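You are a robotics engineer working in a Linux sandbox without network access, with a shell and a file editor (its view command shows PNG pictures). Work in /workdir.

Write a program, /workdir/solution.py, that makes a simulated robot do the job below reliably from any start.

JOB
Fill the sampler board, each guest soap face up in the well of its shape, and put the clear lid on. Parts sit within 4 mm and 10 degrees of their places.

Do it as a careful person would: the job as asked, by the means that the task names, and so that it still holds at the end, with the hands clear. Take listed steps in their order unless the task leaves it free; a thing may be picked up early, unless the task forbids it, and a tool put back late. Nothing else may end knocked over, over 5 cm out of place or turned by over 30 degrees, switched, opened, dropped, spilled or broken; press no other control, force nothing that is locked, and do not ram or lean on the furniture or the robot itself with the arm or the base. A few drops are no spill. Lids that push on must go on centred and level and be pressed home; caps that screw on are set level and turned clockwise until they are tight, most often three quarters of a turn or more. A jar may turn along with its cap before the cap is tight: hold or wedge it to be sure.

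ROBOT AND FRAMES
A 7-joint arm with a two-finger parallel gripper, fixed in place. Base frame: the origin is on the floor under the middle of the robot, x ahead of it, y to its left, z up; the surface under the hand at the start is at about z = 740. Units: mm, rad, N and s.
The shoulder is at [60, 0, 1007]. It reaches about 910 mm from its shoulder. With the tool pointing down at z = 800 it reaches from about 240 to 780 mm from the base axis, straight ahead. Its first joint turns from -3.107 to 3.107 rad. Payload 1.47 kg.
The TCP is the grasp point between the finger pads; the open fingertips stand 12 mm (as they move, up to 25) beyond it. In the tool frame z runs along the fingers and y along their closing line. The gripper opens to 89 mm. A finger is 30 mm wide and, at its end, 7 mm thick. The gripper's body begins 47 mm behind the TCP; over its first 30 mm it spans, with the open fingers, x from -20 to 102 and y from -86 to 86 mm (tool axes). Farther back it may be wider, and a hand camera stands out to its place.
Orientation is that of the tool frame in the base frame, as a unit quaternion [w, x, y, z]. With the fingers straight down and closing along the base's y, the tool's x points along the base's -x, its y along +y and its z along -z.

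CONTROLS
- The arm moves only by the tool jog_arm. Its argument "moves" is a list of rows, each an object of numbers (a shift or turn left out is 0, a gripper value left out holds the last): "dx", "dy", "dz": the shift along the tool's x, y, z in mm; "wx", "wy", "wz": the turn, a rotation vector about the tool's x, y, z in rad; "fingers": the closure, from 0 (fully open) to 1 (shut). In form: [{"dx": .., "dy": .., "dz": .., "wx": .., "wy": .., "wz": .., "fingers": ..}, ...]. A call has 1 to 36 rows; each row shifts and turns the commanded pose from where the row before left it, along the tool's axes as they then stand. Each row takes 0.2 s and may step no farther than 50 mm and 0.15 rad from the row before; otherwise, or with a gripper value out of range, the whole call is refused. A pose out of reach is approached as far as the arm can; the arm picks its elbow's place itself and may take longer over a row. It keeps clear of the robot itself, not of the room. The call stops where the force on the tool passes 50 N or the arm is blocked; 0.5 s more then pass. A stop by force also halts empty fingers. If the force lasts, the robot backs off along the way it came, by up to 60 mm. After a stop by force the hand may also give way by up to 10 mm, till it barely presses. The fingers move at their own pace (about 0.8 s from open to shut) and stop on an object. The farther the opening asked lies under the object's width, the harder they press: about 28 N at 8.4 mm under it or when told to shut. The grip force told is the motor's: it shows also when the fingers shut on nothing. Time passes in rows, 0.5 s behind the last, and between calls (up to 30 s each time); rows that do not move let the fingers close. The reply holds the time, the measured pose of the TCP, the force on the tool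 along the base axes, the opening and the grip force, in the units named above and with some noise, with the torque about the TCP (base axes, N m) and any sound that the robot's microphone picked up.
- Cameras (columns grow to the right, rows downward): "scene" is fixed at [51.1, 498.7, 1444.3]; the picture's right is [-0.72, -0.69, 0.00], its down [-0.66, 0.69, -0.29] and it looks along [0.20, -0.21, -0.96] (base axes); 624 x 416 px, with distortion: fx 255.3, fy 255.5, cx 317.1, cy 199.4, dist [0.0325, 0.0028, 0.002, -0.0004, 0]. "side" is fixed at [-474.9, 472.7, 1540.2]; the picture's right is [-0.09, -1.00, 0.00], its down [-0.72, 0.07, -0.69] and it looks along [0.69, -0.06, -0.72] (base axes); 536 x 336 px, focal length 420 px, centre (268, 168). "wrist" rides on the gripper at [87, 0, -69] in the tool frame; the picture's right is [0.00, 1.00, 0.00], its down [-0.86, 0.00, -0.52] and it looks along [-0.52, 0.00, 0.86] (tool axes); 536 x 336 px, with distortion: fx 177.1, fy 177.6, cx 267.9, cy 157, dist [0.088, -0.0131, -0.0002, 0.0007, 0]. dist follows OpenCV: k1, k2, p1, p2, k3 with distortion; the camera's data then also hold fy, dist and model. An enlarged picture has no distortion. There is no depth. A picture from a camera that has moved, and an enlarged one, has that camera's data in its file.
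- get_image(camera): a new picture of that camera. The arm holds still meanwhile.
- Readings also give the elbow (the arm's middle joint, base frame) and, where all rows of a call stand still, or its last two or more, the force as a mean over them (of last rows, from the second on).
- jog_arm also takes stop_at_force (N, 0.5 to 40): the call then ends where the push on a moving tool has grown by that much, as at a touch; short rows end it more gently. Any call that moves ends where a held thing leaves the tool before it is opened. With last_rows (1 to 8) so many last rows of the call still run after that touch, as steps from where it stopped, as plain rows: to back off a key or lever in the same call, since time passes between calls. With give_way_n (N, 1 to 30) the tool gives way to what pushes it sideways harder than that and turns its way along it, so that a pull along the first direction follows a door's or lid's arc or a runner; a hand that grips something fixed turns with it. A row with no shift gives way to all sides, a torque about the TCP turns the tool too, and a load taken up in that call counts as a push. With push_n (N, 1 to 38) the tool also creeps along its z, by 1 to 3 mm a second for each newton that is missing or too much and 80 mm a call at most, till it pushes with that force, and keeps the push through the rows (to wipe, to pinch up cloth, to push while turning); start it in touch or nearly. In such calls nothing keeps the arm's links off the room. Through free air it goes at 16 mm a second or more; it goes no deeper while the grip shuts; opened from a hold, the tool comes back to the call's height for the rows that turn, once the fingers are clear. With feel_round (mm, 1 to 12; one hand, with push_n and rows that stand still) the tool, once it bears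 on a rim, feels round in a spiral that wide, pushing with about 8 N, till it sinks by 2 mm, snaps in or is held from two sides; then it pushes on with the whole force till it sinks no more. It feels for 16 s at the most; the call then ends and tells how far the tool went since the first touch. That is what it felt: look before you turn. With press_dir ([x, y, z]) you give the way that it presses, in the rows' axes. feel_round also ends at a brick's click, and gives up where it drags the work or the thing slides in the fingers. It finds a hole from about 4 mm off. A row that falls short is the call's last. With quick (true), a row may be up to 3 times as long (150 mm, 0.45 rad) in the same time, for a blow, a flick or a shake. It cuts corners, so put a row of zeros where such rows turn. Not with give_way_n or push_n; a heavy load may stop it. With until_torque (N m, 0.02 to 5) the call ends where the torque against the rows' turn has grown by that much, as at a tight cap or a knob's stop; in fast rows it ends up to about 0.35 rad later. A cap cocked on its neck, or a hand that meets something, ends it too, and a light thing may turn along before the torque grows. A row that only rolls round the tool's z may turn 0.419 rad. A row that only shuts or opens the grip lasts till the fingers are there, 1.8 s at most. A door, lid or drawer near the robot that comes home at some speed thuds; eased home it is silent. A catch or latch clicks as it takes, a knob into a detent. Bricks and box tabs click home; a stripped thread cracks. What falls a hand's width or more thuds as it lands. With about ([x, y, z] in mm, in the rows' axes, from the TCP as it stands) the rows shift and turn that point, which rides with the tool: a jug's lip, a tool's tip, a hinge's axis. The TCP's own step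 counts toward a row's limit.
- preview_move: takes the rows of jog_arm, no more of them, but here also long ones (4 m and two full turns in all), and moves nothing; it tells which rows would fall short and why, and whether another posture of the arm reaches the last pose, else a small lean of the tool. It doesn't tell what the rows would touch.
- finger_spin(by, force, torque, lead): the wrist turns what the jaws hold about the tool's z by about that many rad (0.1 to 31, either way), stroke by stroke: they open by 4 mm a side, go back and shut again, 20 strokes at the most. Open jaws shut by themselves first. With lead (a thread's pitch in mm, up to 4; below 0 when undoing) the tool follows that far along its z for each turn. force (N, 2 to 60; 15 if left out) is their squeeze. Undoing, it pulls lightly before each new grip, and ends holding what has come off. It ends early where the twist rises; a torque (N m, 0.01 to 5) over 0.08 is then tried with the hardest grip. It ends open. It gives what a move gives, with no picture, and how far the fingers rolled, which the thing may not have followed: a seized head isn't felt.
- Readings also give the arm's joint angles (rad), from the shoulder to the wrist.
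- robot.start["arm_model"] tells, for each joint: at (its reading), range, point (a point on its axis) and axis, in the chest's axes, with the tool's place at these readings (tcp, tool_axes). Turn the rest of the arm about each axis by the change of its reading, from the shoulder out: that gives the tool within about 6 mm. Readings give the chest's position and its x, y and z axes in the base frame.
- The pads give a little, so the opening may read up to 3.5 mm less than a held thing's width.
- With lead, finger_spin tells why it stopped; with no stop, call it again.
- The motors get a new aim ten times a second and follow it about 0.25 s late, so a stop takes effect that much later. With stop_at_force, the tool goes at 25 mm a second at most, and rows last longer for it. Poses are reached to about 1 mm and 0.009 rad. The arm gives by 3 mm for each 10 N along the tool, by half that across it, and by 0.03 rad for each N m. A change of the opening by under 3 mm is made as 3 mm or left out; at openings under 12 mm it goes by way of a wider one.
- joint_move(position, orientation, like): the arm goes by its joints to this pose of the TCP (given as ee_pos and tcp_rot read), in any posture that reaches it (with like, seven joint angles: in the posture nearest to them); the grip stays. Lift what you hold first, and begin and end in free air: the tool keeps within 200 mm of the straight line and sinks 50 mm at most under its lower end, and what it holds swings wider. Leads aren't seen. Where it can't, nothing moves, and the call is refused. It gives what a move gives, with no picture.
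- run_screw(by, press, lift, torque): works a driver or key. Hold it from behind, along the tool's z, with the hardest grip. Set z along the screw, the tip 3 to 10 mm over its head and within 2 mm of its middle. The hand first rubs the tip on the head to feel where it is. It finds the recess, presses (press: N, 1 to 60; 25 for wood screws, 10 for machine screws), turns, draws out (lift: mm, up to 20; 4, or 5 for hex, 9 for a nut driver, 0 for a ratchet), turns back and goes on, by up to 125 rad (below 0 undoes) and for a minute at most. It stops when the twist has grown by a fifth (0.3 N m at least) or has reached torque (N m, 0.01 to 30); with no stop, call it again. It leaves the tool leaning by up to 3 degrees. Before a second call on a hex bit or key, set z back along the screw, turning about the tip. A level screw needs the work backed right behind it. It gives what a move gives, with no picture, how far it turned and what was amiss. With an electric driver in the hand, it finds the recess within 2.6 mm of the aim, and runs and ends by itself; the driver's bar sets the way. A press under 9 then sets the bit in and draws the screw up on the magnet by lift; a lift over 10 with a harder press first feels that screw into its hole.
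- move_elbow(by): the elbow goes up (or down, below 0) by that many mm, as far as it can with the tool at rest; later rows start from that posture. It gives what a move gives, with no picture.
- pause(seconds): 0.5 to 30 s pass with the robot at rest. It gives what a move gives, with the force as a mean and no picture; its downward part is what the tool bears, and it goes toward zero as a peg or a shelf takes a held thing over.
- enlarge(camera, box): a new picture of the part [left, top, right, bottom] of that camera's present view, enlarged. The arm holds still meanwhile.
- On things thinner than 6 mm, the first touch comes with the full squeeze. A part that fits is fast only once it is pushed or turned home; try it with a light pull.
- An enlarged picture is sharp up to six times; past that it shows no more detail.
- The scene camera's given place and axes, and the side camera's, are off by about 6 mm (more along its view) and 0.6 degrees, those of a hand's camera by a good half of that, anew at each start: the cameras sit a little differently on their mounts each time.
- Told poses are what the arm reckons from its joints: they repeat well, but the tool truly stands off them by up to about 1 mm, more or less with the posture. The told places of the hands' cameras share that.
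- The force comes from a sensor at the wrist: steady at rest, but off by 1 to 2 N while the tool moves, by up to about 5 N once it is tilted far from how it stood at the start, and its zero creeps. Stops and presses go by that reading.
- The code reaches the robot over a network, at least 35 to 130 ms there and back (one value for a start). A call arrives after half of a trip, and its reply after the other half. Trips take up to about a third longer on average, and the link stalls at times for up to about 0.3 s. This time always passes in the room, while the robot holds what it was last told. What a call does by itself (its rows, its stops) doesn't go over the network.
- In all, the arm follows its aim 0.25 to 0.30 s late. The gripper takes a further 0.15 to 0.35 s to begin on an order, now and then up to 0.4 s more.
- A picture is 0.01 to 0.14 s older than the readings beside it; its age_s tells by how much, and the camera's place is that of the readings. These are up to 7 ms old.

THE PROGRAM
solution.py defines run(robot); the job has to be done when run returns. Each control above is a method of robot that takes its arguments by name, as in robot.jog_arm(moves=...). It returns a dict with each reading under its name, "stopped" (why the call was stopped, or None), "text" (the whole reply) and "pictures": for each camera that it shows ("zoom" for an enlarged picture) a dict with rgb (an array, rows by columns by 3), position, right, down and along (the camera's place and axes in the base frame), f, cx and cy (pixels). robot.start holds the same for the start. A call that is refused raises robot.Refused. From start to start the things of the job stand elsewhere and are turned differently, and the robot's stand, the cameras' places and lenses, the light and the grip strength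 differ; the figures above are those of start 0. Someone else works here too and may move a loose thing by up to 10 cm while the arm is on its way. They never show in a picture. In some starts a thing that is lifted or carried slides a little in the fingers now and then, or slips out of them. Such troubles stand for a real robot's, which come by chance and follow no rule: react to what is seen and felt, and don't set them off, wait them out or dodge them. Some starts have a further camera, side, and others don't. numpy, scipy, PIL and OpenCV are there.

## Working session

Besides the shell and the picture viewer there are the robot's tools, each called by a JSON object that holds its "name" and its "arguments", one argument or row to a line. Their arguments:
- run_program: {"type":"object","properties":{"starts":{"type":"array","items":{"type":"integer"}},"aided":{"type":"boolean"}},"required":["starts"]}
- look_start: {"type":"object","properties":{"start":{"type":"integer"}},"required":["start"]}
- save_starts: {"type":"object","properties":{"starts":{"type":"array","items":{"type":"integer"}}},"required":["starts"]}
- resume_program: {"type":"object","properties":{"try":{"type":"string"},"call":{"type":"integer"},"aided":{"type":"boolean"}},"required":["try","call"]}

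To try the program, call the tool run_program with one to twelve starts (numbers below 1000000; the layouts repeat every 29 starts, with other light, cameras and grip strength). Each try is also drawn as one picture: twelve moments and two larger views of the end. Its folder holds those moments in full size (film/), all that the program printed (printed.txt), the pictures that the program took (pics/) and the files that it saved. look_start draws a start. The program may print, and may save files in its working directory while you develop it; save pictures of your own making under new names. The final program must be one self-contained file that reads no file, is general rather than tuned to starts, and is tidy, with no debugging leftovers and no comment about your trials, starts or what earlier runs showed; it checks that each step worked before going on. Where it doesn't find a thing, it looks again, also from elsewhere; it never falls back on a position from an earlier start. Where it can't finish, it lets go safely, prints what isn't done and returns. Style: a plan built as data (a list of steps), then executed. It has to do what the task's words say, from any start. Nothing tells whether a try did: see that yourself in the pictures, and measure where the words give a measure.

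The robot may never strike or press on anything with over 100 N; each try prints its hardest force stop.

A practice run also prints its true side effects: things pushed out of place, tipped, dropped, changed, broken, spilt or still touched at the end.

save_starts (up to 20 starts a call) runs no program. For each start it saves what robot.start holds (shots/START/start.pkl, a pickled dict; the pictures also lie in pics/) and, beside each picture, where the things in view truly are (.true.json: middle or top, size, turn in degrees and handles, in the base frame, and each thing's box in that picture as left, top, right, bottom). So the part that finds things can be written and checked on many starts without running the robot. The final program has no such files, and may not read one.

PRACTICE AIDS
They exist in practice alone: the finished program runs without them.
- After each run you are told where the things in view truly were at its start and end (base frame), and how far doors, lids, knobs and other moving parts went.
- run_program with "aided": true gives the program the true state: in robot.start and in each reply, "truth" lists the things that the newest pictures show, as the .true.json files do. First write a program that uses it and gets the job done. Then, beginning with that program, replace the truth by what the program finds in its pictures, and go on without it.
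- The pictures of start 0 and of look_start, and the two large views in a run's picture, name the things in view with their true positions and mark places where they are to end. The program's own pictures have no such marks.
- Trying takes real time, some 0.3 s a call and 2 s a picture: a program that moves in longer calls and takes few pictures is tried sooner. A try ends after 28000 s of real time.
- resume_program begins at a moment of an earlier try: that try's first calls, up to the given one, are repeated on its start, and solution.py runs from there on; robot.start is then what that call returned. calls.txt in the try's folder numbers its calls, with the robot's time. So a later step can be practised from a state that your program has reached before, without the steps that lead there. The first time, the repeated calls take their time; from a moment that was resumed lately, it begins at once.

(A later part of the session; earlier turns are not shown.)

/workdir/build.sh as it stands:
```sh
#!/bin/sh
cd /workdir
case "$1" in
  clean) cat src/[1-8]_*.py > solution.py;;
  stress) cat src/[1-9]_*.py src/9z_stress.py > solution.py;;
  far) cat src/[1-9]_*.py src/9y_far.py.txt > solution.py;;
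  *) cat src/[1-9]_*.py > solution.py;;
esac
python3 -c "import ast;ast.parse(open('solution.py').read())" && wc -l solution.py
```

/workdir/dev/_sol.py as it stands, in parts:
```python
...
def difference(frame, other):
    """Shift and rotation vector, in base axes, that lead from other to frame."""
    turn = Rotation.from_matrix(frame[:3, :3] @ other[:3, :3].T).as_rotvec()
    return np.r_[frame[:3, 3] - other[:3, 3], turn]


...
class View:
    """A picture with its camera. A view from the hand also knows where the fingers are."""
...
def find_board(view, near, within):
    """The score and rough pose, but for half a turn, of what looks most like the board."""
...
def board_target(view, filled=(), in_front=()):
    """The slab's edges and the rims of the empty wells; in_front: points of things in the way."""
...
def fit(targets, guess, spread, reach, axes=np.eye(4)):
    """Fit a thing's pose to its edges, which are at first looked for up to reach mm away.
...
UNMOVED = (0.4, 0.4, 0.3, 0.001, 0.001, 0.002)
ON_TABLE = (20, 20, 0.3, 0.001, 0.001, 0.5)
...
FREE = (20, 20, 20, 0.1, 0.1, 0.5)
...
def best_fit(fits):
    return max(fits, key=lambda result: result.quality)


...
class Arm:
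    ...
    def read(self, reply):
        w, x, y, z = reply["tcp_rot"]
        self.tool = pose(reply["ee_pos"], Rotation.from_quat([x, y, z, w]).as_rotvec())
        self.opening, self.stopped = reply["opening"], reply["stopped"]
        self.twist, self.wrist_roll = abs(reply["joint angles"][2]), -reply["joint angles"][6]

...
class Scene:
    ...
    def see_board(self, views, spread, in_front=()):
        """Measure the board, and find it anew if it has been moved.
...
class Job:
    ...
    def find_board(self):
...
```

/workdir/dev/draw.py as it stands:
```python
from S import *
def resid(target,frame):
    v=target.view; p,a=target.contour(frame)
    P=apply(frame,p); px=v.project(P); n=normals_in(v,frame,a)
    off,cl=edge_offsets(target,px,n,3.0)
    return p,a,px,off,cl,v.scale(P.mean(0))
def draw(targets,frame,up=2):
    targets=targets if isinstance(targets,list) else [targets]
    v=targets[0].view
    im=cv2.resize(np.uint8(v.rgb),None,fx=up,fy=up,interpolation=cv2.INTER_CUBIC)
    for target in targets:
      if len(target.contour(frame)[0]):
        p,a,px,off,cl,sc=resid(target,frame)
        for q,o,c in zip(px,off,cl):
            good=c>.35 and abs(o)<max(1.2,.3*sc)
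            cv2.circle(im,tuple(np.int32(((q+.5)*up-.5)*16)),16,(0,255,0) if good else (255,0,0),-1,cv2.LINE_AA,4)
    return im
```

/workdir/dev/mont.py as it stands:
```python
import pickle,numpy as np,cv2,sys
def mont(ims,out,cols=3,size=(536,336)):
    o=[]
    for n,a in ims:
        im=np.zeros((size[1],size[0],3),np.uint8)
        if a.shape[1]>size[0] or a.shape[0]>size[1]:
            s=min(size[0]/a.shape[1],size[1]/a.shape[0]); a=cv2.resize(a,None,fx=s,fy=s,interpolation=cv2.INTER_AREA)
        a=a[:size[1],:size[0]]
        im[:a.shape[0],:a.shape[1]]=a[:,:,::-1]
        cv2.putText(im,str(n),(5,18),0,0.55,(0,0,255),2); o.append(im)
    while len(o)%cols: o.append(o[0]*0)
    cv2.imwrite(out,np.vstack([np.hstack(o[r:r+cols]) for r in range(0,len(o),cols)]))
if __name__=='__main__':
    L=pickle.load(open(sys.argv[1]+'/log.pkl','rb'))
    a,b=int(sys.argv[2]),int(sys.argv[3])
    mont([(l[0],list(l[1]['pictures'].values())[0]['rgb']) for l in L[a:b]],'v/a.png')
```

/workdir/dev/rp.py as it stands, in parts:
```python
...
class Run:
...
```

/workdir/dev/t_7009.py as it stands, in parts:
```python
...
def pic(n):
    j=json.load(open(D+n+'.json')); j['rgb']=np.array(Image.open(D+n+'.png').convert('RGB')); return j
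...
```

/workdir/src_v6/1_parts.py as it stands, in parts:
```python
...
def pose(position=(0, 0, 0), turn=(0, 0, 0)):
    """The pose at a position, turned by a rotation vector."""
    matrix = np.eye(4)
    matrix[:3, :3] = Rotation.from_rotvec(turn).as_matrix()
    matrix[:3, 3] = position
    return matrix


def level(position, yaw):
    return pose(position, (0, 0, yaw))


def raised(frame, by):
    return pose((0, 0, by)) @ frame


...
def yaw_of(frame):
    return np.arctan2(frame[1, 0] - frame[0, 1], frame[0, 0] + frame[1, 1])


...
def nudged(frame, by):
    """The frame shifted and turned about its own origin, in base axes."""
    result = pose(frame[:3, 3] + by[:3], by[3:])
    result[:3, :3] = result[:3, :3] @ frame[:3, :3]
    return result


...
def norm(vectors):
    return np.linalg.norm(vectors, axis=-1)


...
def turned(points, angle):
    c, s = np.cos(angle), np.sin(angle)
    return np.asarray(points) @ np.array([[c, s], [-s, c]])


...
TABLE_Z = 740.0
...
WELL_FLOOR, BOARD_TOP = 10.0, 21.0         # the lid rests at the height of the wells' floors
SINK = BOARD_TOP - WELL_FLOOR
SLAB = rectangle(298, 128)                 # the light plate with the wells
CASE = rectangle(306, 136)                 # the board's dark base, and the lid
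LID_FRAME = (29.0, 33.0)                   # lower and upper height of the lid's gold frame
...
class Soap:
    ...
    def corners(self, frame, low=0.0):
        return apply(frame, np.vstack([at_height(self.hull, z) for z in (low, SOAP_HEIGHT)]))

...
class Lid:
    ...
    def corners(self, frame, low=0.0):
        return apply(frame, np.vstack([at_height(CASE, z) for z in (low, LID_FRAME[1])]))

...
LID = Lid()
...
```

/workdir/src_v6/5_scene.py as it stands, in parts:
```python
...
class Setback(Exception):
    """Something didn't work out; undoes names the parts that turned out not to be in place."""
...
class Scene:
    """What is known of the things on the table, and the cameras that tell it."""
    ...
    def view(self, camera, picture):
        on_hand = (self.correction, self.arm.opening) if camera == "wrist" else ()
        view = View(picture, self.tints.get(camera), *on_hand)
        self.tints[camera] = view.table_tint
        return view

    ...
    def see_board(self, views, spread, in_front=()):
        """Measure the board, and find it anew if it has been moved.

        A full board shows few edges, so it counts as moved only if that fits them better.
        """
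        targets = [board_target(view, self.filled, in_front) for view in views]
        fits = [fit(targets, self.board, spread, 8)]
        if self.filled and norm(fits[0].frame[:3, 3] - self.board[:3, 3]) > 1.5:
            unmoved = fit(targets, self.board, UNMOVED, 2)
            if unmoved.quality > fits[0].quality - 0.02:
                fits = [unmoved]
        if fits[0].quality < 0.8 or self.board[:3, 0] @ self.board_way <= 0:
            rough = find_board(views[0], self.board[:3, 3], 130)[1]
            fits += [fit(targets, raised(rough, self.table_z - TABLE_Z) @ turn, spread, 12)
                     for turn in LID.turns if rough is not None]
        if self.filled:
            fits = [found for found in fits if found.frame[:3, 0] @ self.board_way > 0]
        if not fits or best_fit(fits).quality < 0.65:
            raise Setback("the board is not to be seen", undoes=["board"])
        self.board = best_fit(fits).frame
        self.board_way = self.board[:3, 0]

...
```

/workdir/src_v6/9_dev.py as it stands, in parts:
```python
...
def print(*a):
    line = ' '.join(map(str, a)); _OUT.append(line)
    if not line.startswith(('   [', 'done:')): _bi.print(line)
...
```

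View /workdir/v/a.png

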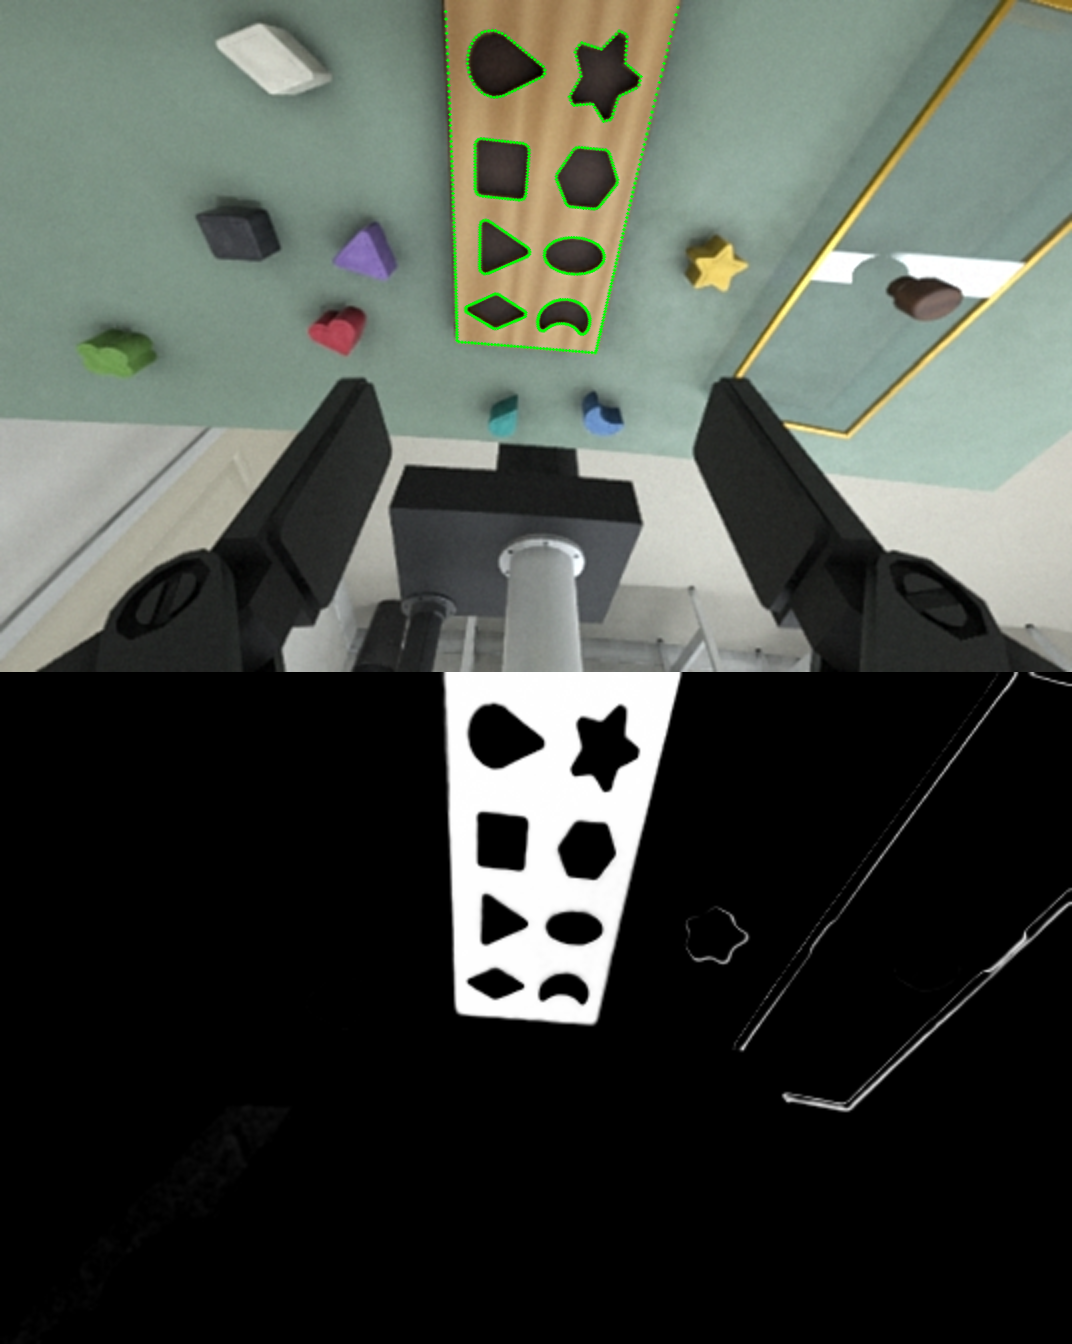

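```bash
cd /workdir && python3 - <<'E'
p='src/5_scene.py'; s=open(p).read()
old='''            rough = find_board(views[0], self.board[:3, 3], 130)[1]
            fits += [fit(targets, raised(rough, self.table_z - TABLE_Z) @ turn, spread, 12)
                     for turn in LID.turns if rough is not None]
'''
new='''            rough = find_board(views[0], self.board[:3, 3], 130)[1]
            guesses = [raised(rough, self.table_z - TABLE_Z) @ pose((wells * WELL_PITCH, 0, 0))
                       for wells in (0, -1, 1) if rough is not None]
            fits += [fit(targets, guess @ turn, spread, 12)
                     for guess in [self.board, *guesses] for turn in LID.turns]
'''
assert old in s
s=s.replace(old,new)
old='''        A full board shows few edges, so it counts as moved only if that fits them better.
'''
new='''        A full board shows few edges, so it counts as moved only if that fits them better. With
        one end out of view, its rough place may be off by a well.
'''
assert old in s
s=s.replace(old,new)
open(p,'w').write(s)
p='src/1_parts.py'; s=open(p).read()
s=s.replace('''SINK = BOARD_TOP - WELL_FLOOR
''','''SINK = BOARD_TOP - WELL_FLOOR
WELL_PITCH = 57.0
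''')
open(p,'w').write(s)
E
cat > dev/t_reboard.py <<'E'
from rp import *
import time,collections
rng=np.random.default_rng(int(sys.argv[1]))
def old(self, views, spread, in_front=()):
    targets = [board_target(view, self.filled, in_front) for view in views]
    fits = [fit(targets, self.board, spread, 8)]
    if self.filled and norm(fits[0].frame[:3, 3] - self.board[:3, 3]) > 1.5:
        unmoved = fit(targets, self.board, UNMOVED, 2)
        if unmoved.quality > fits[0].quality - 0.02: fits = [unmoved]
    if fits[0].quality < 0.8 or self.board[:3, 0] @ self.board_way <= 0:
        rough = find_board(views[0], self.board[:3, 3], 130)[1]
        fits += [fit(targets, raised(rough, self.table_z - TABLE_Z) @ turn, spread, 12) for turn in LID.turns if rough is not None]
    if self.filled: fits = [found for found in fits if found.frame[:3, 0] @ self.board_way > 0]
    if not fits or best_fit(fits).quality < 0.65: raise Setback("x")
    self.board = best_fit(fits).frame
C=collections.Counter(); t0=time.time(); TT=0
for d in sys.argv[2:]:
    if time.time()-t0>520: break
    n=d.split('/')[-1]
    try: R=Run(n[:3].lstrip('0')+'.'+n.split('start')[1])
    except Exception as e: continue
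    G={}
    for f in R.fits:
        if f['who']=='see_board' and 'desc' in f and f['quality']>G.get(f['call'],{'quality':0})['quality']: G[f['call']]=f
    calls=sorted(G); pickd=[calls[0]]+list(rng.choice(calls[6:],5,replace=False))+[calls[-1]]
    for c in pickd:
        f=G[c]; views=[R.view(x[1]) for x in f['desc']]; a=f['desc'][0][2]; filled=a[0]; front=a[1]
        ref=f['frame']; first_=c==calls[0]
        if first_: g=nudged(ref,np.r_[rng.normal(0,8,2),0,0,0,rng.normal(0,.03)])@LID.turns[1]; g=level((*g[:2,3],740),yaw_of(g))
        else: g=nudged(ref,np.r_[turned([rng.uniform(20,100),0],rng.uniform(0,7)),0,0,0,rng.uniform(-.25,.25)])
        res=[]
        for fn in (old,Scene.see_board):
            s=Scene.__new__(Scene); s.board=g; s.filled=filled; s.table_z=R.V[f['desc'][0][1]]['table_z']; s.board_way=np.zeros(3) if first_ else g[:3,0]
            t=time.time()
            try: fn(s,views,f['spread'] if f['spread']!=UNMOVED else ON_TABLE,front); e=norm(LID.corners(s.board)-LID.corners(ref)).max(); res.append('ok' if e<3 else 'WRONG')
            except Setback: res.append('refused')
            TT=max(TT,time.time()-t)
        C[('first' if first_ else 'moved',*res)]+=1
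        if res!=['ok','ok']: print(n,c,len(filled),'q %.2f'%f['quality'],res,'%.0f'%e,flush=True)
print(sorted(C.items()),'%.1f s'%TT)
E
cd dev; python3 -c "import S"; (OMP_NUM_THREADS=1 timeout 575 python3 t_reboard.py 1 ../runs/02[456]_* ../runs/019_* > /tmp/rb1.txt 2>&1 &) ; sleep 3; OMP_NUM_THREADS=1 timeout 570 python3 t_reboard.py 2 ../runs/01[78]_* > /tmp/rb2.txt 2>&1; cat /tmp/rb1.txt /tmp/rb2.txt
```

```text
Traceback (most recent call last):
  File "/workdir/dev/t_reboard.py", line 25, in <module>
    calls=sorted(G); pickd=[calls[0]]+list(rng.choice(calls[6:],5,replace=False))+[calls[-1]]
                                           ~~~~~~~~~~^^^^^^^^^^^^^^^^^^^^^^^^^^^
  File "numpy/random/_generator.pyx", line 920, in numpy.random._generator.Generator.choice
ValueError: Cannot take a larger sample than population when replace is False
017_start29 87 3 q 1.00 ['refused', 'ok'] 0
017_start31 113 5 q 1.00 ['refused', 'ok'] 0
017_start33 93 3 q 1.00 ['refused', 'ok'] 0
017_start33 25 0 q 1.00 ['refused', 'ok'] 0
017_start34 37 0 q 1.00 ['refused', 'refused'] 0
017_start37 68 2 q 1.00 ['refused', 'ok'] 0
018_start41 76 3 q 1.00 ['refused', 'ok'] 0
018_start42 2 0 q 1.00 ['refused', 'ok'] 0
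018_start42 110 5 q 0.98 ['refused', 'ok'] 0
018_start43 117 5 q 1.00 ['refused', 'ok'] 0
018_start45 25 0 q 0.98 ['refused', 'ok'] 0
018_start45 111 5 q 1.00 ['refused', 'ok'] 0
018_start46 23 0 q 1.00 ['refused', 'refused'] 0
018_start47 42 1 q 1.00 ['refused', 'ok'] 0
018_start47 115 5 q 0.99 ['refused', 'ok'] 0
018_start48 87 3 q 1.00 ['refused', 'ok'] 0
018_start48 140 6 q 1.00 ['refused', 'ok'] 0
[(('first', 'ok', 'ok'), 19), (('first', 'refused', 'ok'), 1), (('moved', 'ok', 'ok'), 104), (('moved', 'refused', 'ok'), 14), (('moved', 'refused', 'refused'), 2)] 1.6 s
```

```bash
cd /workdir/dev && sed -i 's/    calls=sorted(G); pickd/    if len(G)<12: continue\n    calls=sorted(G); pickd/' t_reboard.py && (OMP_NUM_THREADS=1 timeout 560 python3 t_reboard.py 3 ../runs/01[56]_* ../runs/019_* > /tmp/rb2.txt 2>&1 &) ; sleep 3; OMP_NUM_THREADS=1 timeout 560 python3 t_reboard.py 1 ../runs/02[456]_* > /tmp/rb1.txt 2>&1; cat >> t_7009.py <<'E'
print('--- new see_board')
for n in ('003_wrist','009_wrist','016_wrist','116_wrist'):
    s=Scene.__new__(Scene); s.board=level((612,58,740),0); s.filled=set(); s.table_z=740.; s.board_way=np.zeros(3)
    s.see_board([View(pic(n),tint,np.eye(4),88.8)],FREE); print(n,difference(s.board,true))
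E
python3 t_7009.py | tail -5; while pgrep -f t_reboard >/dev/null && [ $SECONDS -lt 550 ]; do sleep 3; done; cat /tmp/rb1.txt /tmp/rb2.txt
```

```text
--- new see_board
003_wrist [ 8.77 -0.74  7.94 -0.01  0.01  0.01]
009_wrist [ 8.46 -0.94  7.91 -0.01  0.01  0.01]
016_wrist [ 8.53 -0.77  8.09 -0.01  0.01  0.01]
116_wrist [ 8.73 -0.88  8.08 -0.01  0.01  0.01]
025_start1 25 0 q 1.00 ['refused', 'refused'] 0
025_start27 25 0 q 1.00 ['refused', 'ok'] 0
025_start4 97 4 q 1.00 ['refused', 'ok'] 0
025_start4 61 2 q 1.00 ['refused', 'ok'] 0
026_start20 129 6 q 1.00 ['refused', 'ok'] 1
026_start28 67 2 q 1.00 ['refused', 'ok'] 0
026_start4 60 2 q 1.00 ['refused', 'ok'] 0
[(('first', 'ok', 'ok'), 10), (('moved', 'ok', 'ok'), 53), (('moved', 'refused', 'ok'), 6), (('moved', 'refused', 'refused'), 1)] 1.8 s
015_start1 23 0 q 1.00 ['refused', 'ok'] 0
015_start1 76 3 q 1.00 ['refused', 'ok'] 0
015_start11 156 5 q 1.00 ['refused', 'ok'] 0
015_start20 289 6 q 1.00 ['refused', 'ok'] 1
015_start28 191 6 q 1.00 ['refused', 'ok'] 0
015_start7 240 5 q 1.00 ['refused', 'ok'] 0
015_start7 179 3 q 1.00 ['refused', 'ok'] 0
016_start18 163 5 q 0.99 ['refused', 'ok'] 0
016_start20 41 0 q 1.00 ['refused', 'refused'] 0
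016_start24 2 0 q 0.55 ['WRONG', 'WRONG'] 336
016_start24 408 10 q 0.76 ['refused', 'refused'] 336
```

```bash
cd /workdir && pkill -f t_reboard; tail -3 /tmp/rb2.txt; ./build.sh clean && rm -rf src_v6 && cp -r src src_v6 && awk 'length>100' solution.py | wc -l; grep -c -E "DEV|TEST|open\(|pickle|truth" solution.py; md5sum solution.py
```

```text
016_start20 41 0 q 1.00 ['refused', 'refused'] 0
016_start24 2 0 q 0.55 ['WRONG', 'WRONG'] 336
016_start24 408 10 q 0.76 ['refused', 'refused'] 336
1853 solution.py
0
0
a414f0dab50da29eef9b3293f86146a0  solution.py
```

{"name": "run_program", "arguments": {
  "starts": [8120,8121,8122,8123,8124,8125,8126,8127,8128,8129,8130,8140]
}}

```text
start 8120: the program ran to its end; ended at 318 s after 208 calls; force stops 0; side effects: none; picture: runs/028_start8120/film.png
truly, at the start (base frame, mm): sampler board middle [345.0, 416.0, 750.0], turned -45.0 degrees; heart guest soap middle [235.0, 333.0, 752.0], turned 29.0 degrees; star guest soap middle [576.0, 300.0, 752.0], turned -42.0 degrees; hexagon guest soap middle [1.0, 579.0, 752.0], turned 60.0 degrees; oval guest soap middle [162.0, 679.0, 752.0], turned -128.0 degrees; moon guest soap middle [307.0, 297.0, 752.0], turned -1.0 degrees; clover guest soap middle [97.0, 638.0, 752.0], turned -29.0 degrees; drop guest soap middle [438.0, 526.0, 752.0], turned 156.0 degrees; square guest soap middle [-34.0, 728.0, 752.0], turned 14.0 degrees; triangle guest soap middle [364.0, 570.0, 752.0], turned 133.0 degrees; diamond guest soap middle [367.0, 664.0, 752.0], turned 111.0 degrees; clear sampler lid middle [564.0, 58.0, 771.0], turned -54.0 degrees
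truly, at the end (base frame, mm): sampler board middle [345.0, 416.0, 750.0], turned -45.0 degrees; heart guest soap middle [285.0, 517.0, 762.0], turned -45.0 degrees; star guest soap middle [328.0, 479.0, 762.0], turned -45.0 degrees; hexagon guest soap middle [367.0, 437.0, 762.0], turned 15.0 degrees; oval guest soap middle [407.0, 397.0, 762.0], turned 135.0 degrees; moon guest soap middle [446.0, 357.0, 762.0], turned -45.0 degrees; clover guest soap middle [243.0, 476.0, 762.0], turned -45.0 degrees; drop guest soap middle [285.0, 436.0, 762.0], turned -45.0 degrees; square guest soap middle [324.0, 396.0, 762.0], turned 45.0 degrees; triangle guest soap middle [360.0, 356.0, 762.0], turned 74.0 degrees; diamond guest soap middle [405.0, 314.0, 762.0], turned 135.0 degrees; clear sampler lid middle [345.0, 415.0, 780.0], turned -45.0 degrees
done: look over the table
done: measure the board
done: seat the moon soap
done: seat the star soap
done: seat the triangle soap
done: seat the heart soap
done: seat the hexagon soap
done: seat the clover soap
done: seat the diamond soap
done: seat the square soap
done: seat the drop soap
done: seat the oval soap
done: check the wells
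done: put the lid on
done: check the lid

start 8121: the program ran to its end; ended at 417 s after 258 calls; force stops 0; side effects: none; picture: runs/028_start8121/film.png
truly, at the start (base frame, mm): sampler board middle [593.0, 200.0, 750.0], turned 147.0 degrees; heart guest soap middle [386.0, 375.0, 752.0], turned -111.0 degrees; star guest soap middle [606.0, -19.0, 752.0], turned 11.0 degrees; hexagon guest soap middle [491.0, 433.0, 752.0], turned -160.0 degrees; oval guest soap middle [563.0, 570.0, 752.0], turned 83.0 degrees; moon guest soap middle [415.0, -104.0, 752.0], turned 111.0 degrees; clover guest soap middle [608.0, 380.0, 752.0], turned 1.0 degrees; drop guest soap middle [701.0, -48.0, 752.0], turned -100.0 degrees; square guest soap middle [758.0, 418.0, 752.0], turned -4.0 degrees; triangle guest soap middle [398.0, 530.0, 752.0], turned -11.0 degrees; diamond guest soap middle [709.0, 552.0, 752.0], turned 161.0 degrees; clear sampler lid middle [505.0, -307.0, 771.0], turned 43.0 degrees
truly, at the end (base frame, mm): sampler board middle [593.0, 200.0, 750.0], turned 147.0 degrees; heart guest soap middle [673.0, 113.0, 762.0], turned 147.0 degrees; star guest soap middle [625.0, 145.0, 762.0], turned 3.0 degrees; hexagon guest soap middle [578.0, 175.0, 762.0], turned 147.0 degrees; oval guest soap middle [529.0, 206.0, 762.0], turned 147.0 degrees; moon guest soap middle [482.0, 236.0, 762.0], turned 147.0 degrees; clover guest soap middle [705.0, 164.0, 762.0], turned -32.0 degrees; drop guest soap middle [657.0, 194.0, 762.0], turned 148.0 degrees; square guest soap middle [609.0, 225.0, 762.0], turned -33.0 degrees; triangle guest soap middle [567.0, 256.0, 762.0], turned -93.0 degrees; diamond guest soap middle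 [515.0, 287.0, 762.0], turned 148.0 degrees; clear sampler lid middle [592.0, 200.0, 780.0], turned 147.0 degrees
done: look over the table
done: measure the board
done: seat the moon soap
done: seat the star soap
done: seat the triangle soap
done: seat the heart soap
done: seat the hexagon soap
done: seat the clover soap
done: seat the diamond soap
done: seat the square soap
done: seat the drop soap
seat the oval soap: the oval slipped out of the fingers
done: seat the oval soap
done: check the wells
done: put the lid on
done: check the lid

start 8122: the program ran to its end; ended at 324 s after 226 calls; force stops 0; side effects: none; picture: runs/028_start8122/film.png
truly, at the start (base frame, mm): sampler board middle [418.0, 223.0, 750.0], turned 2.0 degrees; heart guest soap middle [469.0, 679.0, 752.0], turned -36.0 degrees; star guest soap middle [424.0, 96.0, 752.0], turned -66.0 degrees; hexagon guest soap middle [340.0, 452.0, 752.0], turned -17.0 degrees; oval guest soap middle [545.0, 397.0, 752.0], turned -113.0 degrees; moon guest soap middle [666.0, 59.0, 752.0], turned 139.0 degrees; clover guest soap middle [353.0, 637.0, 752.0], turned -104.0 degrees; drop guest soap middle [578.0, 75.0, 752.0], turned -62.0 degrees; square guest soap middle [461.0, 482.0, 752.0], turned -101.0 degrees; triangle guest soap middle [300.0, 366.0, 752.0], turned 43.0 degrees; diamond guest soap middle [557.0, 489.0, 752.0], turned -19.0 degrees; clear sampler lid middle [544.0, -174.0, 771.0], turned -45.0 degrees
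truly, at the end (base frame, mm): sampler board middle [418.0, 223.0, 750.0], turned 2.0 degrees; heart guest soap middle [303.0, 247.0, 762.0], turned 2.0 degrees; star guest soap middle [362.0, 250.0, 762.0], turned -69.0 degrees; hexagon guest soap middle [418.0, 253.0, 762.0], turned -57.0 degrees; oval guest soap middle [474.0, 256.0, 762.0], turned 2.0 degrees; moon guest soap middle [530.0, 257.0, 762.0], turned 2.0 degrees; clover guest soap middle [306.0, 188.0, 762.0], turned -88.0 degrees; drop guest soap middle [363.0, 191.0, 762.0], turned 2.0 degrees; square guest soap middle [420.0, 193.0, 762.0], turned -178.0 degrees; triangle guest soap middle [476.0, 199.0, 762.0], turned 2.0 degrees; diamond guest soap middle [535.0, 198.0, 762.0], turned 3.0 degrees; clear sampler lid middle [419.0, 223.0, 780.0], turned 2.0 degrees
done: look over the table
done: measure the board
done: seat the moon soap
done: seat the star soap
done: seat the triangle soap
done: seat the heart soap
done: seat the hexagon soap
done: seat the clover soap
done: seat the diamond soap
done: seat the square soap
done: seat the drop soap
done: seat the oval soap
done: check the wells
done: put the lid on
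done: check the lid

start 8123: the program ran to its end; ended at 373 s after 236 calls; force stops 0; side effects: none; picture: runs/028_start8123/film.png
truly, at the start (base frame, mm): sampler board middle [500.0, 115.0, 750.0], turned -91.0 degrees; heart guest soap middle [523.0, 335.0, 752.0], turned -176.0 degrees; star guest soap middle [637.0, -38.0, 752.0], turned -88.0 degrees; hexagon guest soap middle [377.0, 259.0, 752.0], turned -63.0 degrees; oval guest soap middle [696.0, 448.0, 752.0], turned 154.0 degrees; moon guest soap middle [330.0, -234.0, 752.0], turned 21.0 degrees; clover guest soap middle [759.0, 316.0, 752.0], turned -51.0 degrees; drop guest soap middle [514.0, -82.0, 752.0], turned 115.0 degrees; square guest soap middle [338.0, 96.0, 752.0], turned -72.0 degrees; triangle guest soap middle [705.0, 52.0, 752.0], turned 90.0 degrees; diamond guest soap middle [439.0, 372.0, 752.0], turned -91.0 degrees; clear sampler lid middle [604.0, -257.0, 771.0], turned -170.0 degrees
truly, at the end (base frame, mm): sampler board middle [500.0, 115.0, 750.0], turned -91.0 degrees; heart guest soap middle [532.0, 227.0, 762.0], turned -91.0 degrees; star guest soap middle [533.0, 171.0, 762.0], turned -91.0 degrees; hexagon guest soap middle [530.0, 114.0, 762.0], turned -91.0 degrees; oval guest soap middle [530.0, 57.0, 762.0], turned 89.0 degrees; moon guest soap middle [528.0, 1.0, 762.0], turned -91.0 degrees; clover guest soap middle [472.0, 229.0, 762.0], turned -91.0 degrees; drop guest soap middle [472.0, 172.0, 762.0], turned -91.0 degrees; square guest soap middle [471.0, 115.0, 762.0], turned -91.0 degrees; triangle guest soap middle [468.0, 54.0, 762.0], turned 149.0 degrees; diamond guest soap middle [469.0, 1.0, 762.0],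 turned -91.0 degrees; clear sampler lid middle [501.0, 114.0, 780.0], turned -91.0 degrees
done: look over the table
done: measure the board
done: seat the moon soap
done: seat the star soap
done: seat the triangle soap
done: seat the heart soap
seat the hexagon soap: the hexagon is not where it was
done: seat the hexagon soap
done: seat the clover soap
done: seat the diamond soap
done: seat the square soap
done: seat the drop soap
done: seat the oval soap
done: check the wells
done: put the lid on
done: check the lid

start 8124: the program ran to its end; ended at 367 s after 229 calls; force stops 0; side effects: none; picture: runs/028_start8124/film.png
truly, at the start (base frame, mm): sampler board middle [434.0, -302.0, 750.0], turned -52.0 degrees; heart guest soap middle [636.0, -100.0, 752.0], turned 128.0 degrees; star guest soap middle [401.0, -474.0, 752.0], turned 60.0 degrees; hexagon guest soap middle [621.0, -275.0, 752.0], turned -4.0 degrees; oval guest soap middle [722.0, 2.0, 752.0], turned 17.0 degrees; moon guest soap middle [266.0, -319.0, 752.0], turned -99.0 degrees; clover guest soap middle [534.0, 16.0, 752.0], turned 46.0 degrees; drop guest soap middle [191.0, -355.0, 752.0], turned -38.0 degrees; square guest soap middle [507.0, -123.0, 752.0], turned -171.0 degrees; triangle guest soap middle [870.0, -192.0, 752.0], turned -22.0 degrees; diamond guest soap middle [632.0, 48.0, 752.0], turned 75.0 degrees; clear sampler lid middle [291.0, -620.0, 771.0], turned 148.0 degrees
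truly, at the end (base frame, mm): sampler board middle [434.0, -302.0, 750.0], turned -52.0 degrees; heart guest soap middle [388.0, -194.0, 762.0], turned -53.0 degrees; star guest soap middle [422.0, -239.0, 762.0], turned 92.0 degrees; hexagon guest soap middle [459.0, -283.0, 762.0], turned 8.0 degrees; oval guest soap middle [493.0, -329.0, 762.0], turned 128.0 degrees; moon guest soap middle [527.0, -373.0, 762.0], turned -53.0 degrees; clover guest soap middle [341.0, -231.0, 762.0], turned 38.0 degrees; drop guest soap middle [377.0, -275.0, 762.0], turned -52.0 degrees; square guest soap middle [412.0, -321.0, 762.0], turned 127.0 degrees; triangle guest soap middle [446.0, -371.0, 762.0], turned -172.0 degrees; diamond guest soap middle [481.0, -411.0, 762.0], turned -53.0 degrees; clear sampler lid middle [434.0, -302.0, 780.0], turned -53.0 degrees
done: look over the table
done: measure the board
done: seat the moon soap
done: seat the star soap
done: seat the triangle soap
done: seat the heart soap
done: seat the hexagon soap
done: seat the clover soap
done: seat the diamond soap
done: seat the square soap
done: seat the drop soap
done: seat the oval soap
done: check the wells
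done: put the lid on
done: check the lid

start 8125: the program ran to its end; ended at 345 s after 232 calls; force stops 0; side effects: none; picture: runs/028_start8125/film.png
truly, at the start (base frame, mm): sampler board middle [324.0, 425.0, 750.0], turned -127.0 degrees; heart guest soap middle [-20.0, 595.0, 752.0], turned -12.0 degrees; star guest soap middle [454.0, 138.0, 752.0], turned -100.0 degrees; hexagon guest soap middle [15.0, 451.0, 752.0], turned -65.0 degrees; oval guest soap middle [126.0, 669.0, 752.0], turned 57.0 degrees; moon guest soap middle [670.0, 454.0, 752.0], turned -139.0 degrees; clover guest soap middle [233.0, 575.0, 752.0], turned -139.0 degrees; drop guest soap middle [494.0, 413.0, 752.0], turned -110.0 degrees; square guest soap middle [136.0, 457.0, 752.0], turned 63.0 degrees; triangle guest soap middle [436.0, 248.0, 752.0], turned 93.0 degrees; diamond guest soap middle [109.0, 750.0, 752.0], turned 127.0 degrees; clear sampler lid middle [661.0, 74.0, 771.0], turned -115.0 degrees
truly, at the end (base frame, mm): sampler board middle [324.0, 425.0, 750.0], turned -128.0 degrees; heart guest soap middle [416.0, 498.0, 762.0], turned -128.0 degrees; star guest soap middle [384.0, 453.0, 762.0], turned -55.0 degrees; hexagon guest soap middle [348.0, 408.0, 762.0], turned -68.0 degrees; oval guest soap middle [312.0, 362.0, 762.0], turned 52.0 degrees; moon guest soap middle [279.0, 317.0, 762.0], turned -127.0 degrees; clover guest soap middle [370.0, 534.0, 762.0], turned -128.0 degrees; drop guest soap middle [335.0, 489.0, 762.0], turned -127.0 degrees; square guest soap middle [300.0, 443.0, 762.0], turned 53.0 degrees; triangle guest soap middle [260.0, 397.0, 762.0], turned 112.0 degrees; diamond guest soap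 middle [230.0, 353.0, 762.0], turned 52.0 degrees; clear sampler lid middle [324.0, 426.0, 780.0], turned 52.0 degrees
done: look over the table
done: measure the board
done: seat the moon soap
done: seat the star soap
done: seat the triangle soap
done: seat the heart soap
done: seat the hexagon soap
done: seat the clover soap
done: seat the diamond soap
done: seat the square soap
done: seat the drop soap
done: seat the oval soap
done: check the wells
done: put the lid on
done: check the lid

start 8126: the program ran to its end; ended at 341 s after 219 calls; force stops 0; side effects: none; picture: runs/028_start8126/film.png
truly, at the start (base frame, mm): sampler board middle [531.0, 74.0, 750.0], turned 167.0 degrees; heart guest soap middle [691.0, 318.0, 752.0], turned -118.0 degrees; star guest soap middle [457.0, -139.0, 752.0], turned 22.0 degrees; hexagon guest soap middle [439.0, 313.0, 752.0], turned -122.0 degrees; oval guest soap middle [471.0, 460.0, 752.0], turned -77.0 degrees; moon guest soap middle [303.0, 41.0, 752.0], turned 3.0 degrees; clover guest soap middle [337.0, 403.0, 752.0], turned -166.0 degrees; drop guest soap middle [631.0, -83.0, 752.0], turned -53.0 degrees; square guest soap middle [618.0, 261.0, 752.0], turned 94.0 degrees; triangle guest soap middle [348.0, 326.0, 752.0], turned 135.0 degrees; diamond guest soap middle [675.0, 418.0, 752.0], turned -96.0 degrees; clear sampler lid middle [557.0, -294.0, 771.0], turned 171.0 degrees
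truly, at the end (base frame, mm): sampler board middle [531.0, 74.0, 750.0], turned 167.0 degrees; heart guest soap middle [636.0, 19.0, 762.0], turned 166.0 degrees; star guest soap middle [580.0, 33.0, 762.0], turned 22.0 degrees; hexagon guest soap middle [525.0, 45.0, 762.0], turned -133.0 degrees; oval guest soap middle [469.0, 59.0, 762.0], turned -13.0 degrees; moon guest soap middle [415.0, 71.0, 762.0], turned 167.0 degrees; clover guest soap middle [650.0, 78.0, 762.0], turned 167.0 degrees; drop guest soap middle [594.0, 90.0, 762.0], turned 166.0 degrees; square guest soap middle [539.0, 104.0, 762.0], turned 77.0 degrees; triangle guest soap middle [480.0, 120.0, 762.0], turned 46.0 degrees; diamond guest soap middle [427.0, 129.0, 762.0], turned -13.0 degrees; clear sampler lid middle [531.0, 74.0, 780.0], turned -13.0 degrees
done: look over the table
done: measure the board
done: seat the moon soap
done: seat the star soap
done: seat the triangle soap
done: seat the heart soap
done: seat the hexagon soap
done: seat the clover soap
done: seat the diamond soap
done: seat the square soap
done: seat the drop soap
done: seat the oval soap
done: check the wells
done: put the lid on
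done: check the lid

start 8127: the program ran to its end; ended at 359 s after 229 calls; force stops 0; side effects: none; picture: runs/028_start8127/film.png
truly, at the start (base frame, mm): sampler board middle [643.0, 48.0, 750.0], turned 1.0 degrees; heart guest soap middle [374.0, 397.0, 752.0], turned -65.0 degrees; star guest soap middle [310.0, 73.0, 752.0], turned -159.0 degrees; hexagon guest soap middle [697.0, 165.0, 752.0], turned -79.0 degrees; oval guest soap middle [674.0, 443.0, 752.0], turned 147.0 degrees; moon guest soap middle [328.0, 180.0, 752.0], turned -168.0 degrees; clover guest soap middle [485.0, 163.0, 752.0], turned 19.0 degrees; drop guest soap middle [362.0, 245.0, 752.0], turned 110.0 degrees; square guest soap middle [521.0, 539.0, 752.0], turned -57.0 degrees; triangle guest soap middle [338.0, 493.0, 752.0], turned -51.0 degrees; diamond guest soap middle [424.0, 561.0, 752.0], turned -85.0 degrees; clear sampler lid middle [475.0, -273.0, 771.0], turned 19.0 degrees
truly, at the end (base frame, mm): sampler board middle [643.0, 48.0, 750.0], turned 1.0 degrees; heart guest soap middle [529.0, 75.0, 762.0], turned 1.0 degrees; star guest soap middle [587.0, 75.0, 762.0], turned -142.0 degrees; hexagon guest soap middle [643.0, 78.0, 762.0], turned -59.0 degrees; oval guest soap middle [700.0, 80.0, 762.0], turned -179.0 degrees; moon guest soap middle [756.0, 80.0, 762.0], turned 2.0 degrees; clover guest soap middle [531.0, 15.0, 762.0], turned 1.0 degrees; drop guest soap middle [587.0, 18.0, 762.0], turned 2.0 degrees; square guest soap middle [644.0, 17.0, 762.0], turned -89.0 degrees; triangle guest soap middle [706.0, 16.0, 762.0], turned -118.0 degrees; diamond guest soap middle [758.0, 20.0, 762.0], turned -179.0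 degrees; clear sampler lid middle [643.0, 48.0, 780.0], turned -179.0 degrees
done: look over the table
done: measure the board
done: seat the moon soap
done: seat the star soap
done: seat the triangle soap
done: seat the heart soap
done: seat the hexagon soap
done: seat the clover soap
done: seat the diamond soap
done: seat the square soap
done: seat the drop soap
done: seat the oval soap
done: check the wells
done: put the lid on
done: check the lid

start 8128: the program ran to its end; ended at 327 s after 220 calls; force stops 0; side effects: none; picture: runs/028_start8128/film.png
truly, at the start (base frame, mm): sampler board middle [586.0, -34.0, 750.0], turned -174.0 degrees; heart guest soap middle [706.0, 196.0, 752.0], turned 134.0 degrees; star guest soap middle [325.0, 130.0, 752.0], turned -144.0 degrees; hexagon guest soap middle [439.0, 511.0, 752.0], turned 9.0 degrees; oval guest soap middle [526.0, 571.0, 752.0], turned -127.0 degrees; moon guest soap middle [486.0, -164.0, 752.0], turned 37.0 degrees; clover guest soap middle [360.0, 378.0, 752.0], turned -46.0 degrees; drop guest soap middle [357.0, -25.0, 752.0], turned 76.0 degrees; square guest soap middle [672.0, 115.0, 752.0], turned 159.0 degrees; triangle guest soap middle [541.0, 270.0, 752.0], turned -76.0 degrees; diamond guest soap middle [572.0, 392.0, 752.0], turned 162.0 degrees; clear sampler lid middle [517.0, -362.0, 771.0], turned -6.0 degrees
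truly, at the end (base frame, mm): sampler board middle [586.0, -33.0, 750.0], turned -174.0 degrees; heart guest soap middle [702.0, -50.0, 762.0], turned -173.0 degrees; star guest soap middle [646.0, -59.0, 762.0], turned -174.0 degrees; hexagon guest soap middle [590.0, -63.0, 762.0], turned -54.0 degrees; oval guest soap middle [533.0, -69.0, 762.0], turned -174.0 degrees; moon guest soap middle [477.0, -75.0, 762.0], turned -174.0 degrees; clover guest soap middle [697.0, 9.0, 762.0], turned -174.0 degrees; drop guest soap middle [640.0, 1.0, 762.0], turned -174.0 degrees; square guest soap middle [583.0, -2.0, 762.0], turned -174.0 degrees; triangle guest soap middle [530.0, -5.0, 762.0], turned -54.0 degrees; diamond guest soap middle [469.0, -15.0, 762.0], turned -174.0 degrees; clear sampler lid middle [586.0, -33.0, 780.0], turned 6.0 degrees
done: look over the table
done: measure the board
done: seat the moon soap
done: seat the star soap
done: seat the triangle soap
done: seat the heart soap
done: seat the hexagon soap
done: seat the clover soap
done: seat the diamond soap
done: seat the square soap
done: seat the drop soap
done: seat the oval soap
done: check the wells
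done: put the lid on
done: check the lid

start 8129: the program ran to its end; ended at 362 s after 243 calls; force stops 0; side effects: none; picture: runs/028_start8129/film.png
truly, at the start (base frame, mm): sampler board middle [441.0, 45.0, 750.0], turned 166.0 degrees; heart guest soap middle [568.0, 247.0, 752.0], turned -60.0 degrees; star guest soap middle [432.0, -164.0, 752.0], turned 154.0 degrees; hexagon guest soap middle [528.0, 451.0, 752.0], turned -66.0 degrees; oval guest soap middle [519.0, 373.0, 752.0], turned -38.0 degrees; moon guest soap middle [489.0, -288.0, 752.0], turned -108.0 degrees; clover guest soap middle [453.0, 232.0, 752.0], turned 163.0 degrees; drop guest soap middle [594.0, -141.0, 752.0], turned 60.0 degrees; square guest soap middle [326.0, 322.0, 752.0], turned -30.0 degrees; triangle guest soap middle [740.0, 119.0, 752.0], turned -3.0 degrees; diamond guest soap middle [664.0, 98.0, 752.0], turned -33.0 degrees; clear sampler lid middle [508.0, -531.0, 771.0], turned -12.0 degrees
truly, at the end (base frame, mm): sampler board middle [441.0, 45.0, 750.0], turned 166.0 degrees; heart guest soap middle [546.0, -10.0, 762.0], turned 167.0 degrees; star guest soap middle [490.0, 1.0, 762.0], turned 167.0 degrees; hexagon guest soap middle [435.0, 16.0, 762.0], turned -74.0 degrees; oval guest soap middle [379.0, 29.0, 762.0], turned -13.0 degrees; moon guest soap middle [325.0, 43.0, 762.0], turned 167.0 degrees; clover guest soap middle [559.0, 48.0, 762.0], turned 166.0 degrees; drop guest soap middle [504.0, 60.0, 762.0], turned 166.0 degrees; square guest soap middle [449.0, 74.0, 762.0], turned -104.0 degrees; triangle guest soap middle [391.0, 91.0, 762.0], turned 47.0 degrees; diamond guest soap middle [338.0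, 101.0, 762.0], turned -14.0 degrees; clear sampler lid middle [441.0, 45.0, 780.0], turned 167.0 degrees
done: look over the table
done: measure the board
done: seat the moon soap
done: seat the star soap
done: seat the triangle soap
seat the heart soap: the heart is not where it was
done: seat the heart soap
done: seat the hexagon soap
done: seat the clover soap
done: seat the diamond soap
done: seat the square soap
done: seat the drop soap
seat the oval soap: the oval slipped out of the fingers
done: seat the oval soap
done: check the wells
done: put the lid on
done: check the lid

start 8130: the program ran to its end; ended at 378 s after 256 calls; force stops 0; side effects: none; picture: runs/028_start8130/film.png
truly, at the start (base frame, mm): sampler board middle [491.0, 60.0, 750.0], turned -99.0 degrees; heart guest soap middle [310.0, 73.0, 752.0], turned -177.0 degrees; star guest soap middle [453.0, -146.0, 752.0], turned 116.0 degrees; hexagon guest soap middle [687.0, 147.0, 752.0], turned -99.0 degrees; oval guest soap middle [349.0, 181.0, 752.0], turned -115.0 degrees; moon guest soap middle [638.0, -132.0, 752.0], turned 72.0 degrees; clover guest soap middle [380.0, 472.0, 752.0], turned -67.0 degrees; drop guest soap middle [346.0, -42.0, 752.0], turned 84.0 degrees; square guest soap middle [376.0, 315.0, 752.0], turned 127.0 degrees; triangle guest soap middle [473.0, 421.0, 752.0], turned -110.0 degrees; diamond guest soap middle [473.0, 272.0, 752.0], turned 83.0 degrees; clear sampler lid middle [485.0, -356.0, 771.0], turned 102.0 degrees
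truly, at the end (base frame, mm): sampler board middle [491.0, 60.0, 750.0], turned -99.0 degrees; heart guest soap middle [538.0, 168.0, 762.0], turned -99.0 degrees; star guest soap middle [529.0, 111.0, 762.0], turned 117.0 degrees; hexagon guest soap middle [521.0, 56.0, 762.0], turned -99.0 degrees; oval guest soap middle [513.0, -1.0, 762.0], turned -98.0 degrees; moon guest soap middle [504.0, -56.0, 762.0], turned -98.0 degrees; clover guest soap middle [478.0, 177.0, 762.0], turned -99.0 degrees; drop guest soap middle [471.0, 121.0, 762.0], turned -98.0 degrees; square guest soap middle [462.0, 64.0, 762.0], turned 81.0 degrees; triangle guest soap middle [458.0, 7.0, 762.0], turned -98.0 degrees; diamond guest soap middle [445.0, -48.0, 762.0], turned 81.0 degrees; clear sampler lid middle [491.0, 60.0, 780.0], turned 81.0 degrees
done: look over the table
done: measure the board
done: seat the moon soap
done: seat the star soap
done: seat the triangle soap
done: seat the heart soap
done: seat the hexagon soap
done: seat the clover soap
seat the diamond soap: the diamond slipped out of the fingers
done: seat the diamond soap
seat the square soap: the square slipped out of the fingers
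done: seat the square soap
done: seat the drop soap
done: seat the oval soap
done: check the wells
done: put the lid on
done: check the lid

start 8140: the program ran to its end; ended at 380 s after 228 calls; force stops 0; side effects: none; picture: runs/028_start8140/film.png
truly, at the start (base frame, mm): sampler board middle [606.0, 60.0, 750.0], turned -179.0 degrees; heart guest soap middle [450.0, 226.0, 752.0], turned -71.0 degrees; star guest soap middle [551.0, -86.0, 752.0], turned -163.0 degrees; hexagon guest soap middle [409.0, 603.0, 752.0], turned -139.0 degrees; oval guest soap middle [778.0, 459.0, 752.0], turned -167.0 degrees; moon guest soap middle [369.0, -28.0, 752.0], turned -35.0 degrees; clover guest soap middle [407.0, 419.0, 752.0], turned -53.0 degrees; drop guest soap middle [359.0, 72.0, 752.0], turned -117.0 degrees; square guest soap middle [535.0, 284.0, 752.0], turned 93.0 degrees; triangle guest soap middle [529.0, 198.0, 752.0], turned 17.0 degrees; diamond guest soap middle [648.0, 227.0, 752.0], turned -8.0 degrees; clear sampler lid middle [554.0, -212.0, 771.0], turned -7.0 degrees
truly, at the end (base frame, mm): sampler board middle [606.0, 60.0, 750.0], turned -179.0 degrees; heart guest soap middle [721.0, 32.0, 762.0], turned -180.0 degrees; star guest soap middle [663.0, 29.0, 762.0], turned -180.0 degrees; hexagon guest soap middle [607.0, 30.0, 762.0], turned -179.0 degrees; oval guest soap middle [550.0, 30.0, 762.0], turned 0.0 degrees; moon guest soap middle [493.0, 28.0, 762.0], turned -179.0 degrees; clover guest soap middle [721.0, 91.0, 762.0], turned -90.0 degrees; drop guest soap middle [663.0, 90.0, 762.0], turned -179.0 degrees; square guest soap middle [607.0, 90.0, 762.0], turned 91.0 degrees;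 triangle guest soap middle [545.0, 91.0, 762.0], turned 61.0 degrees; diamond guest soap middle [492.0, 89.0, 762.0], turned 1.0 degrees; clear sampler lid middle [607.0, 60.0, 780.0], turned -179.0 degrees
done: look over the table
done: measure the board
done: seat the moon soap
done: seat the star soap
done: seat the triangle soap
done: seat the heart soap
done: seat the hexagon soap
done: seat the clover soap
done: seat the diamond soap
done: seat the square soap
done: seat the drop soap
done: seat the oval soap
done: check the wells
done: put the lid on
done: check the lid
```

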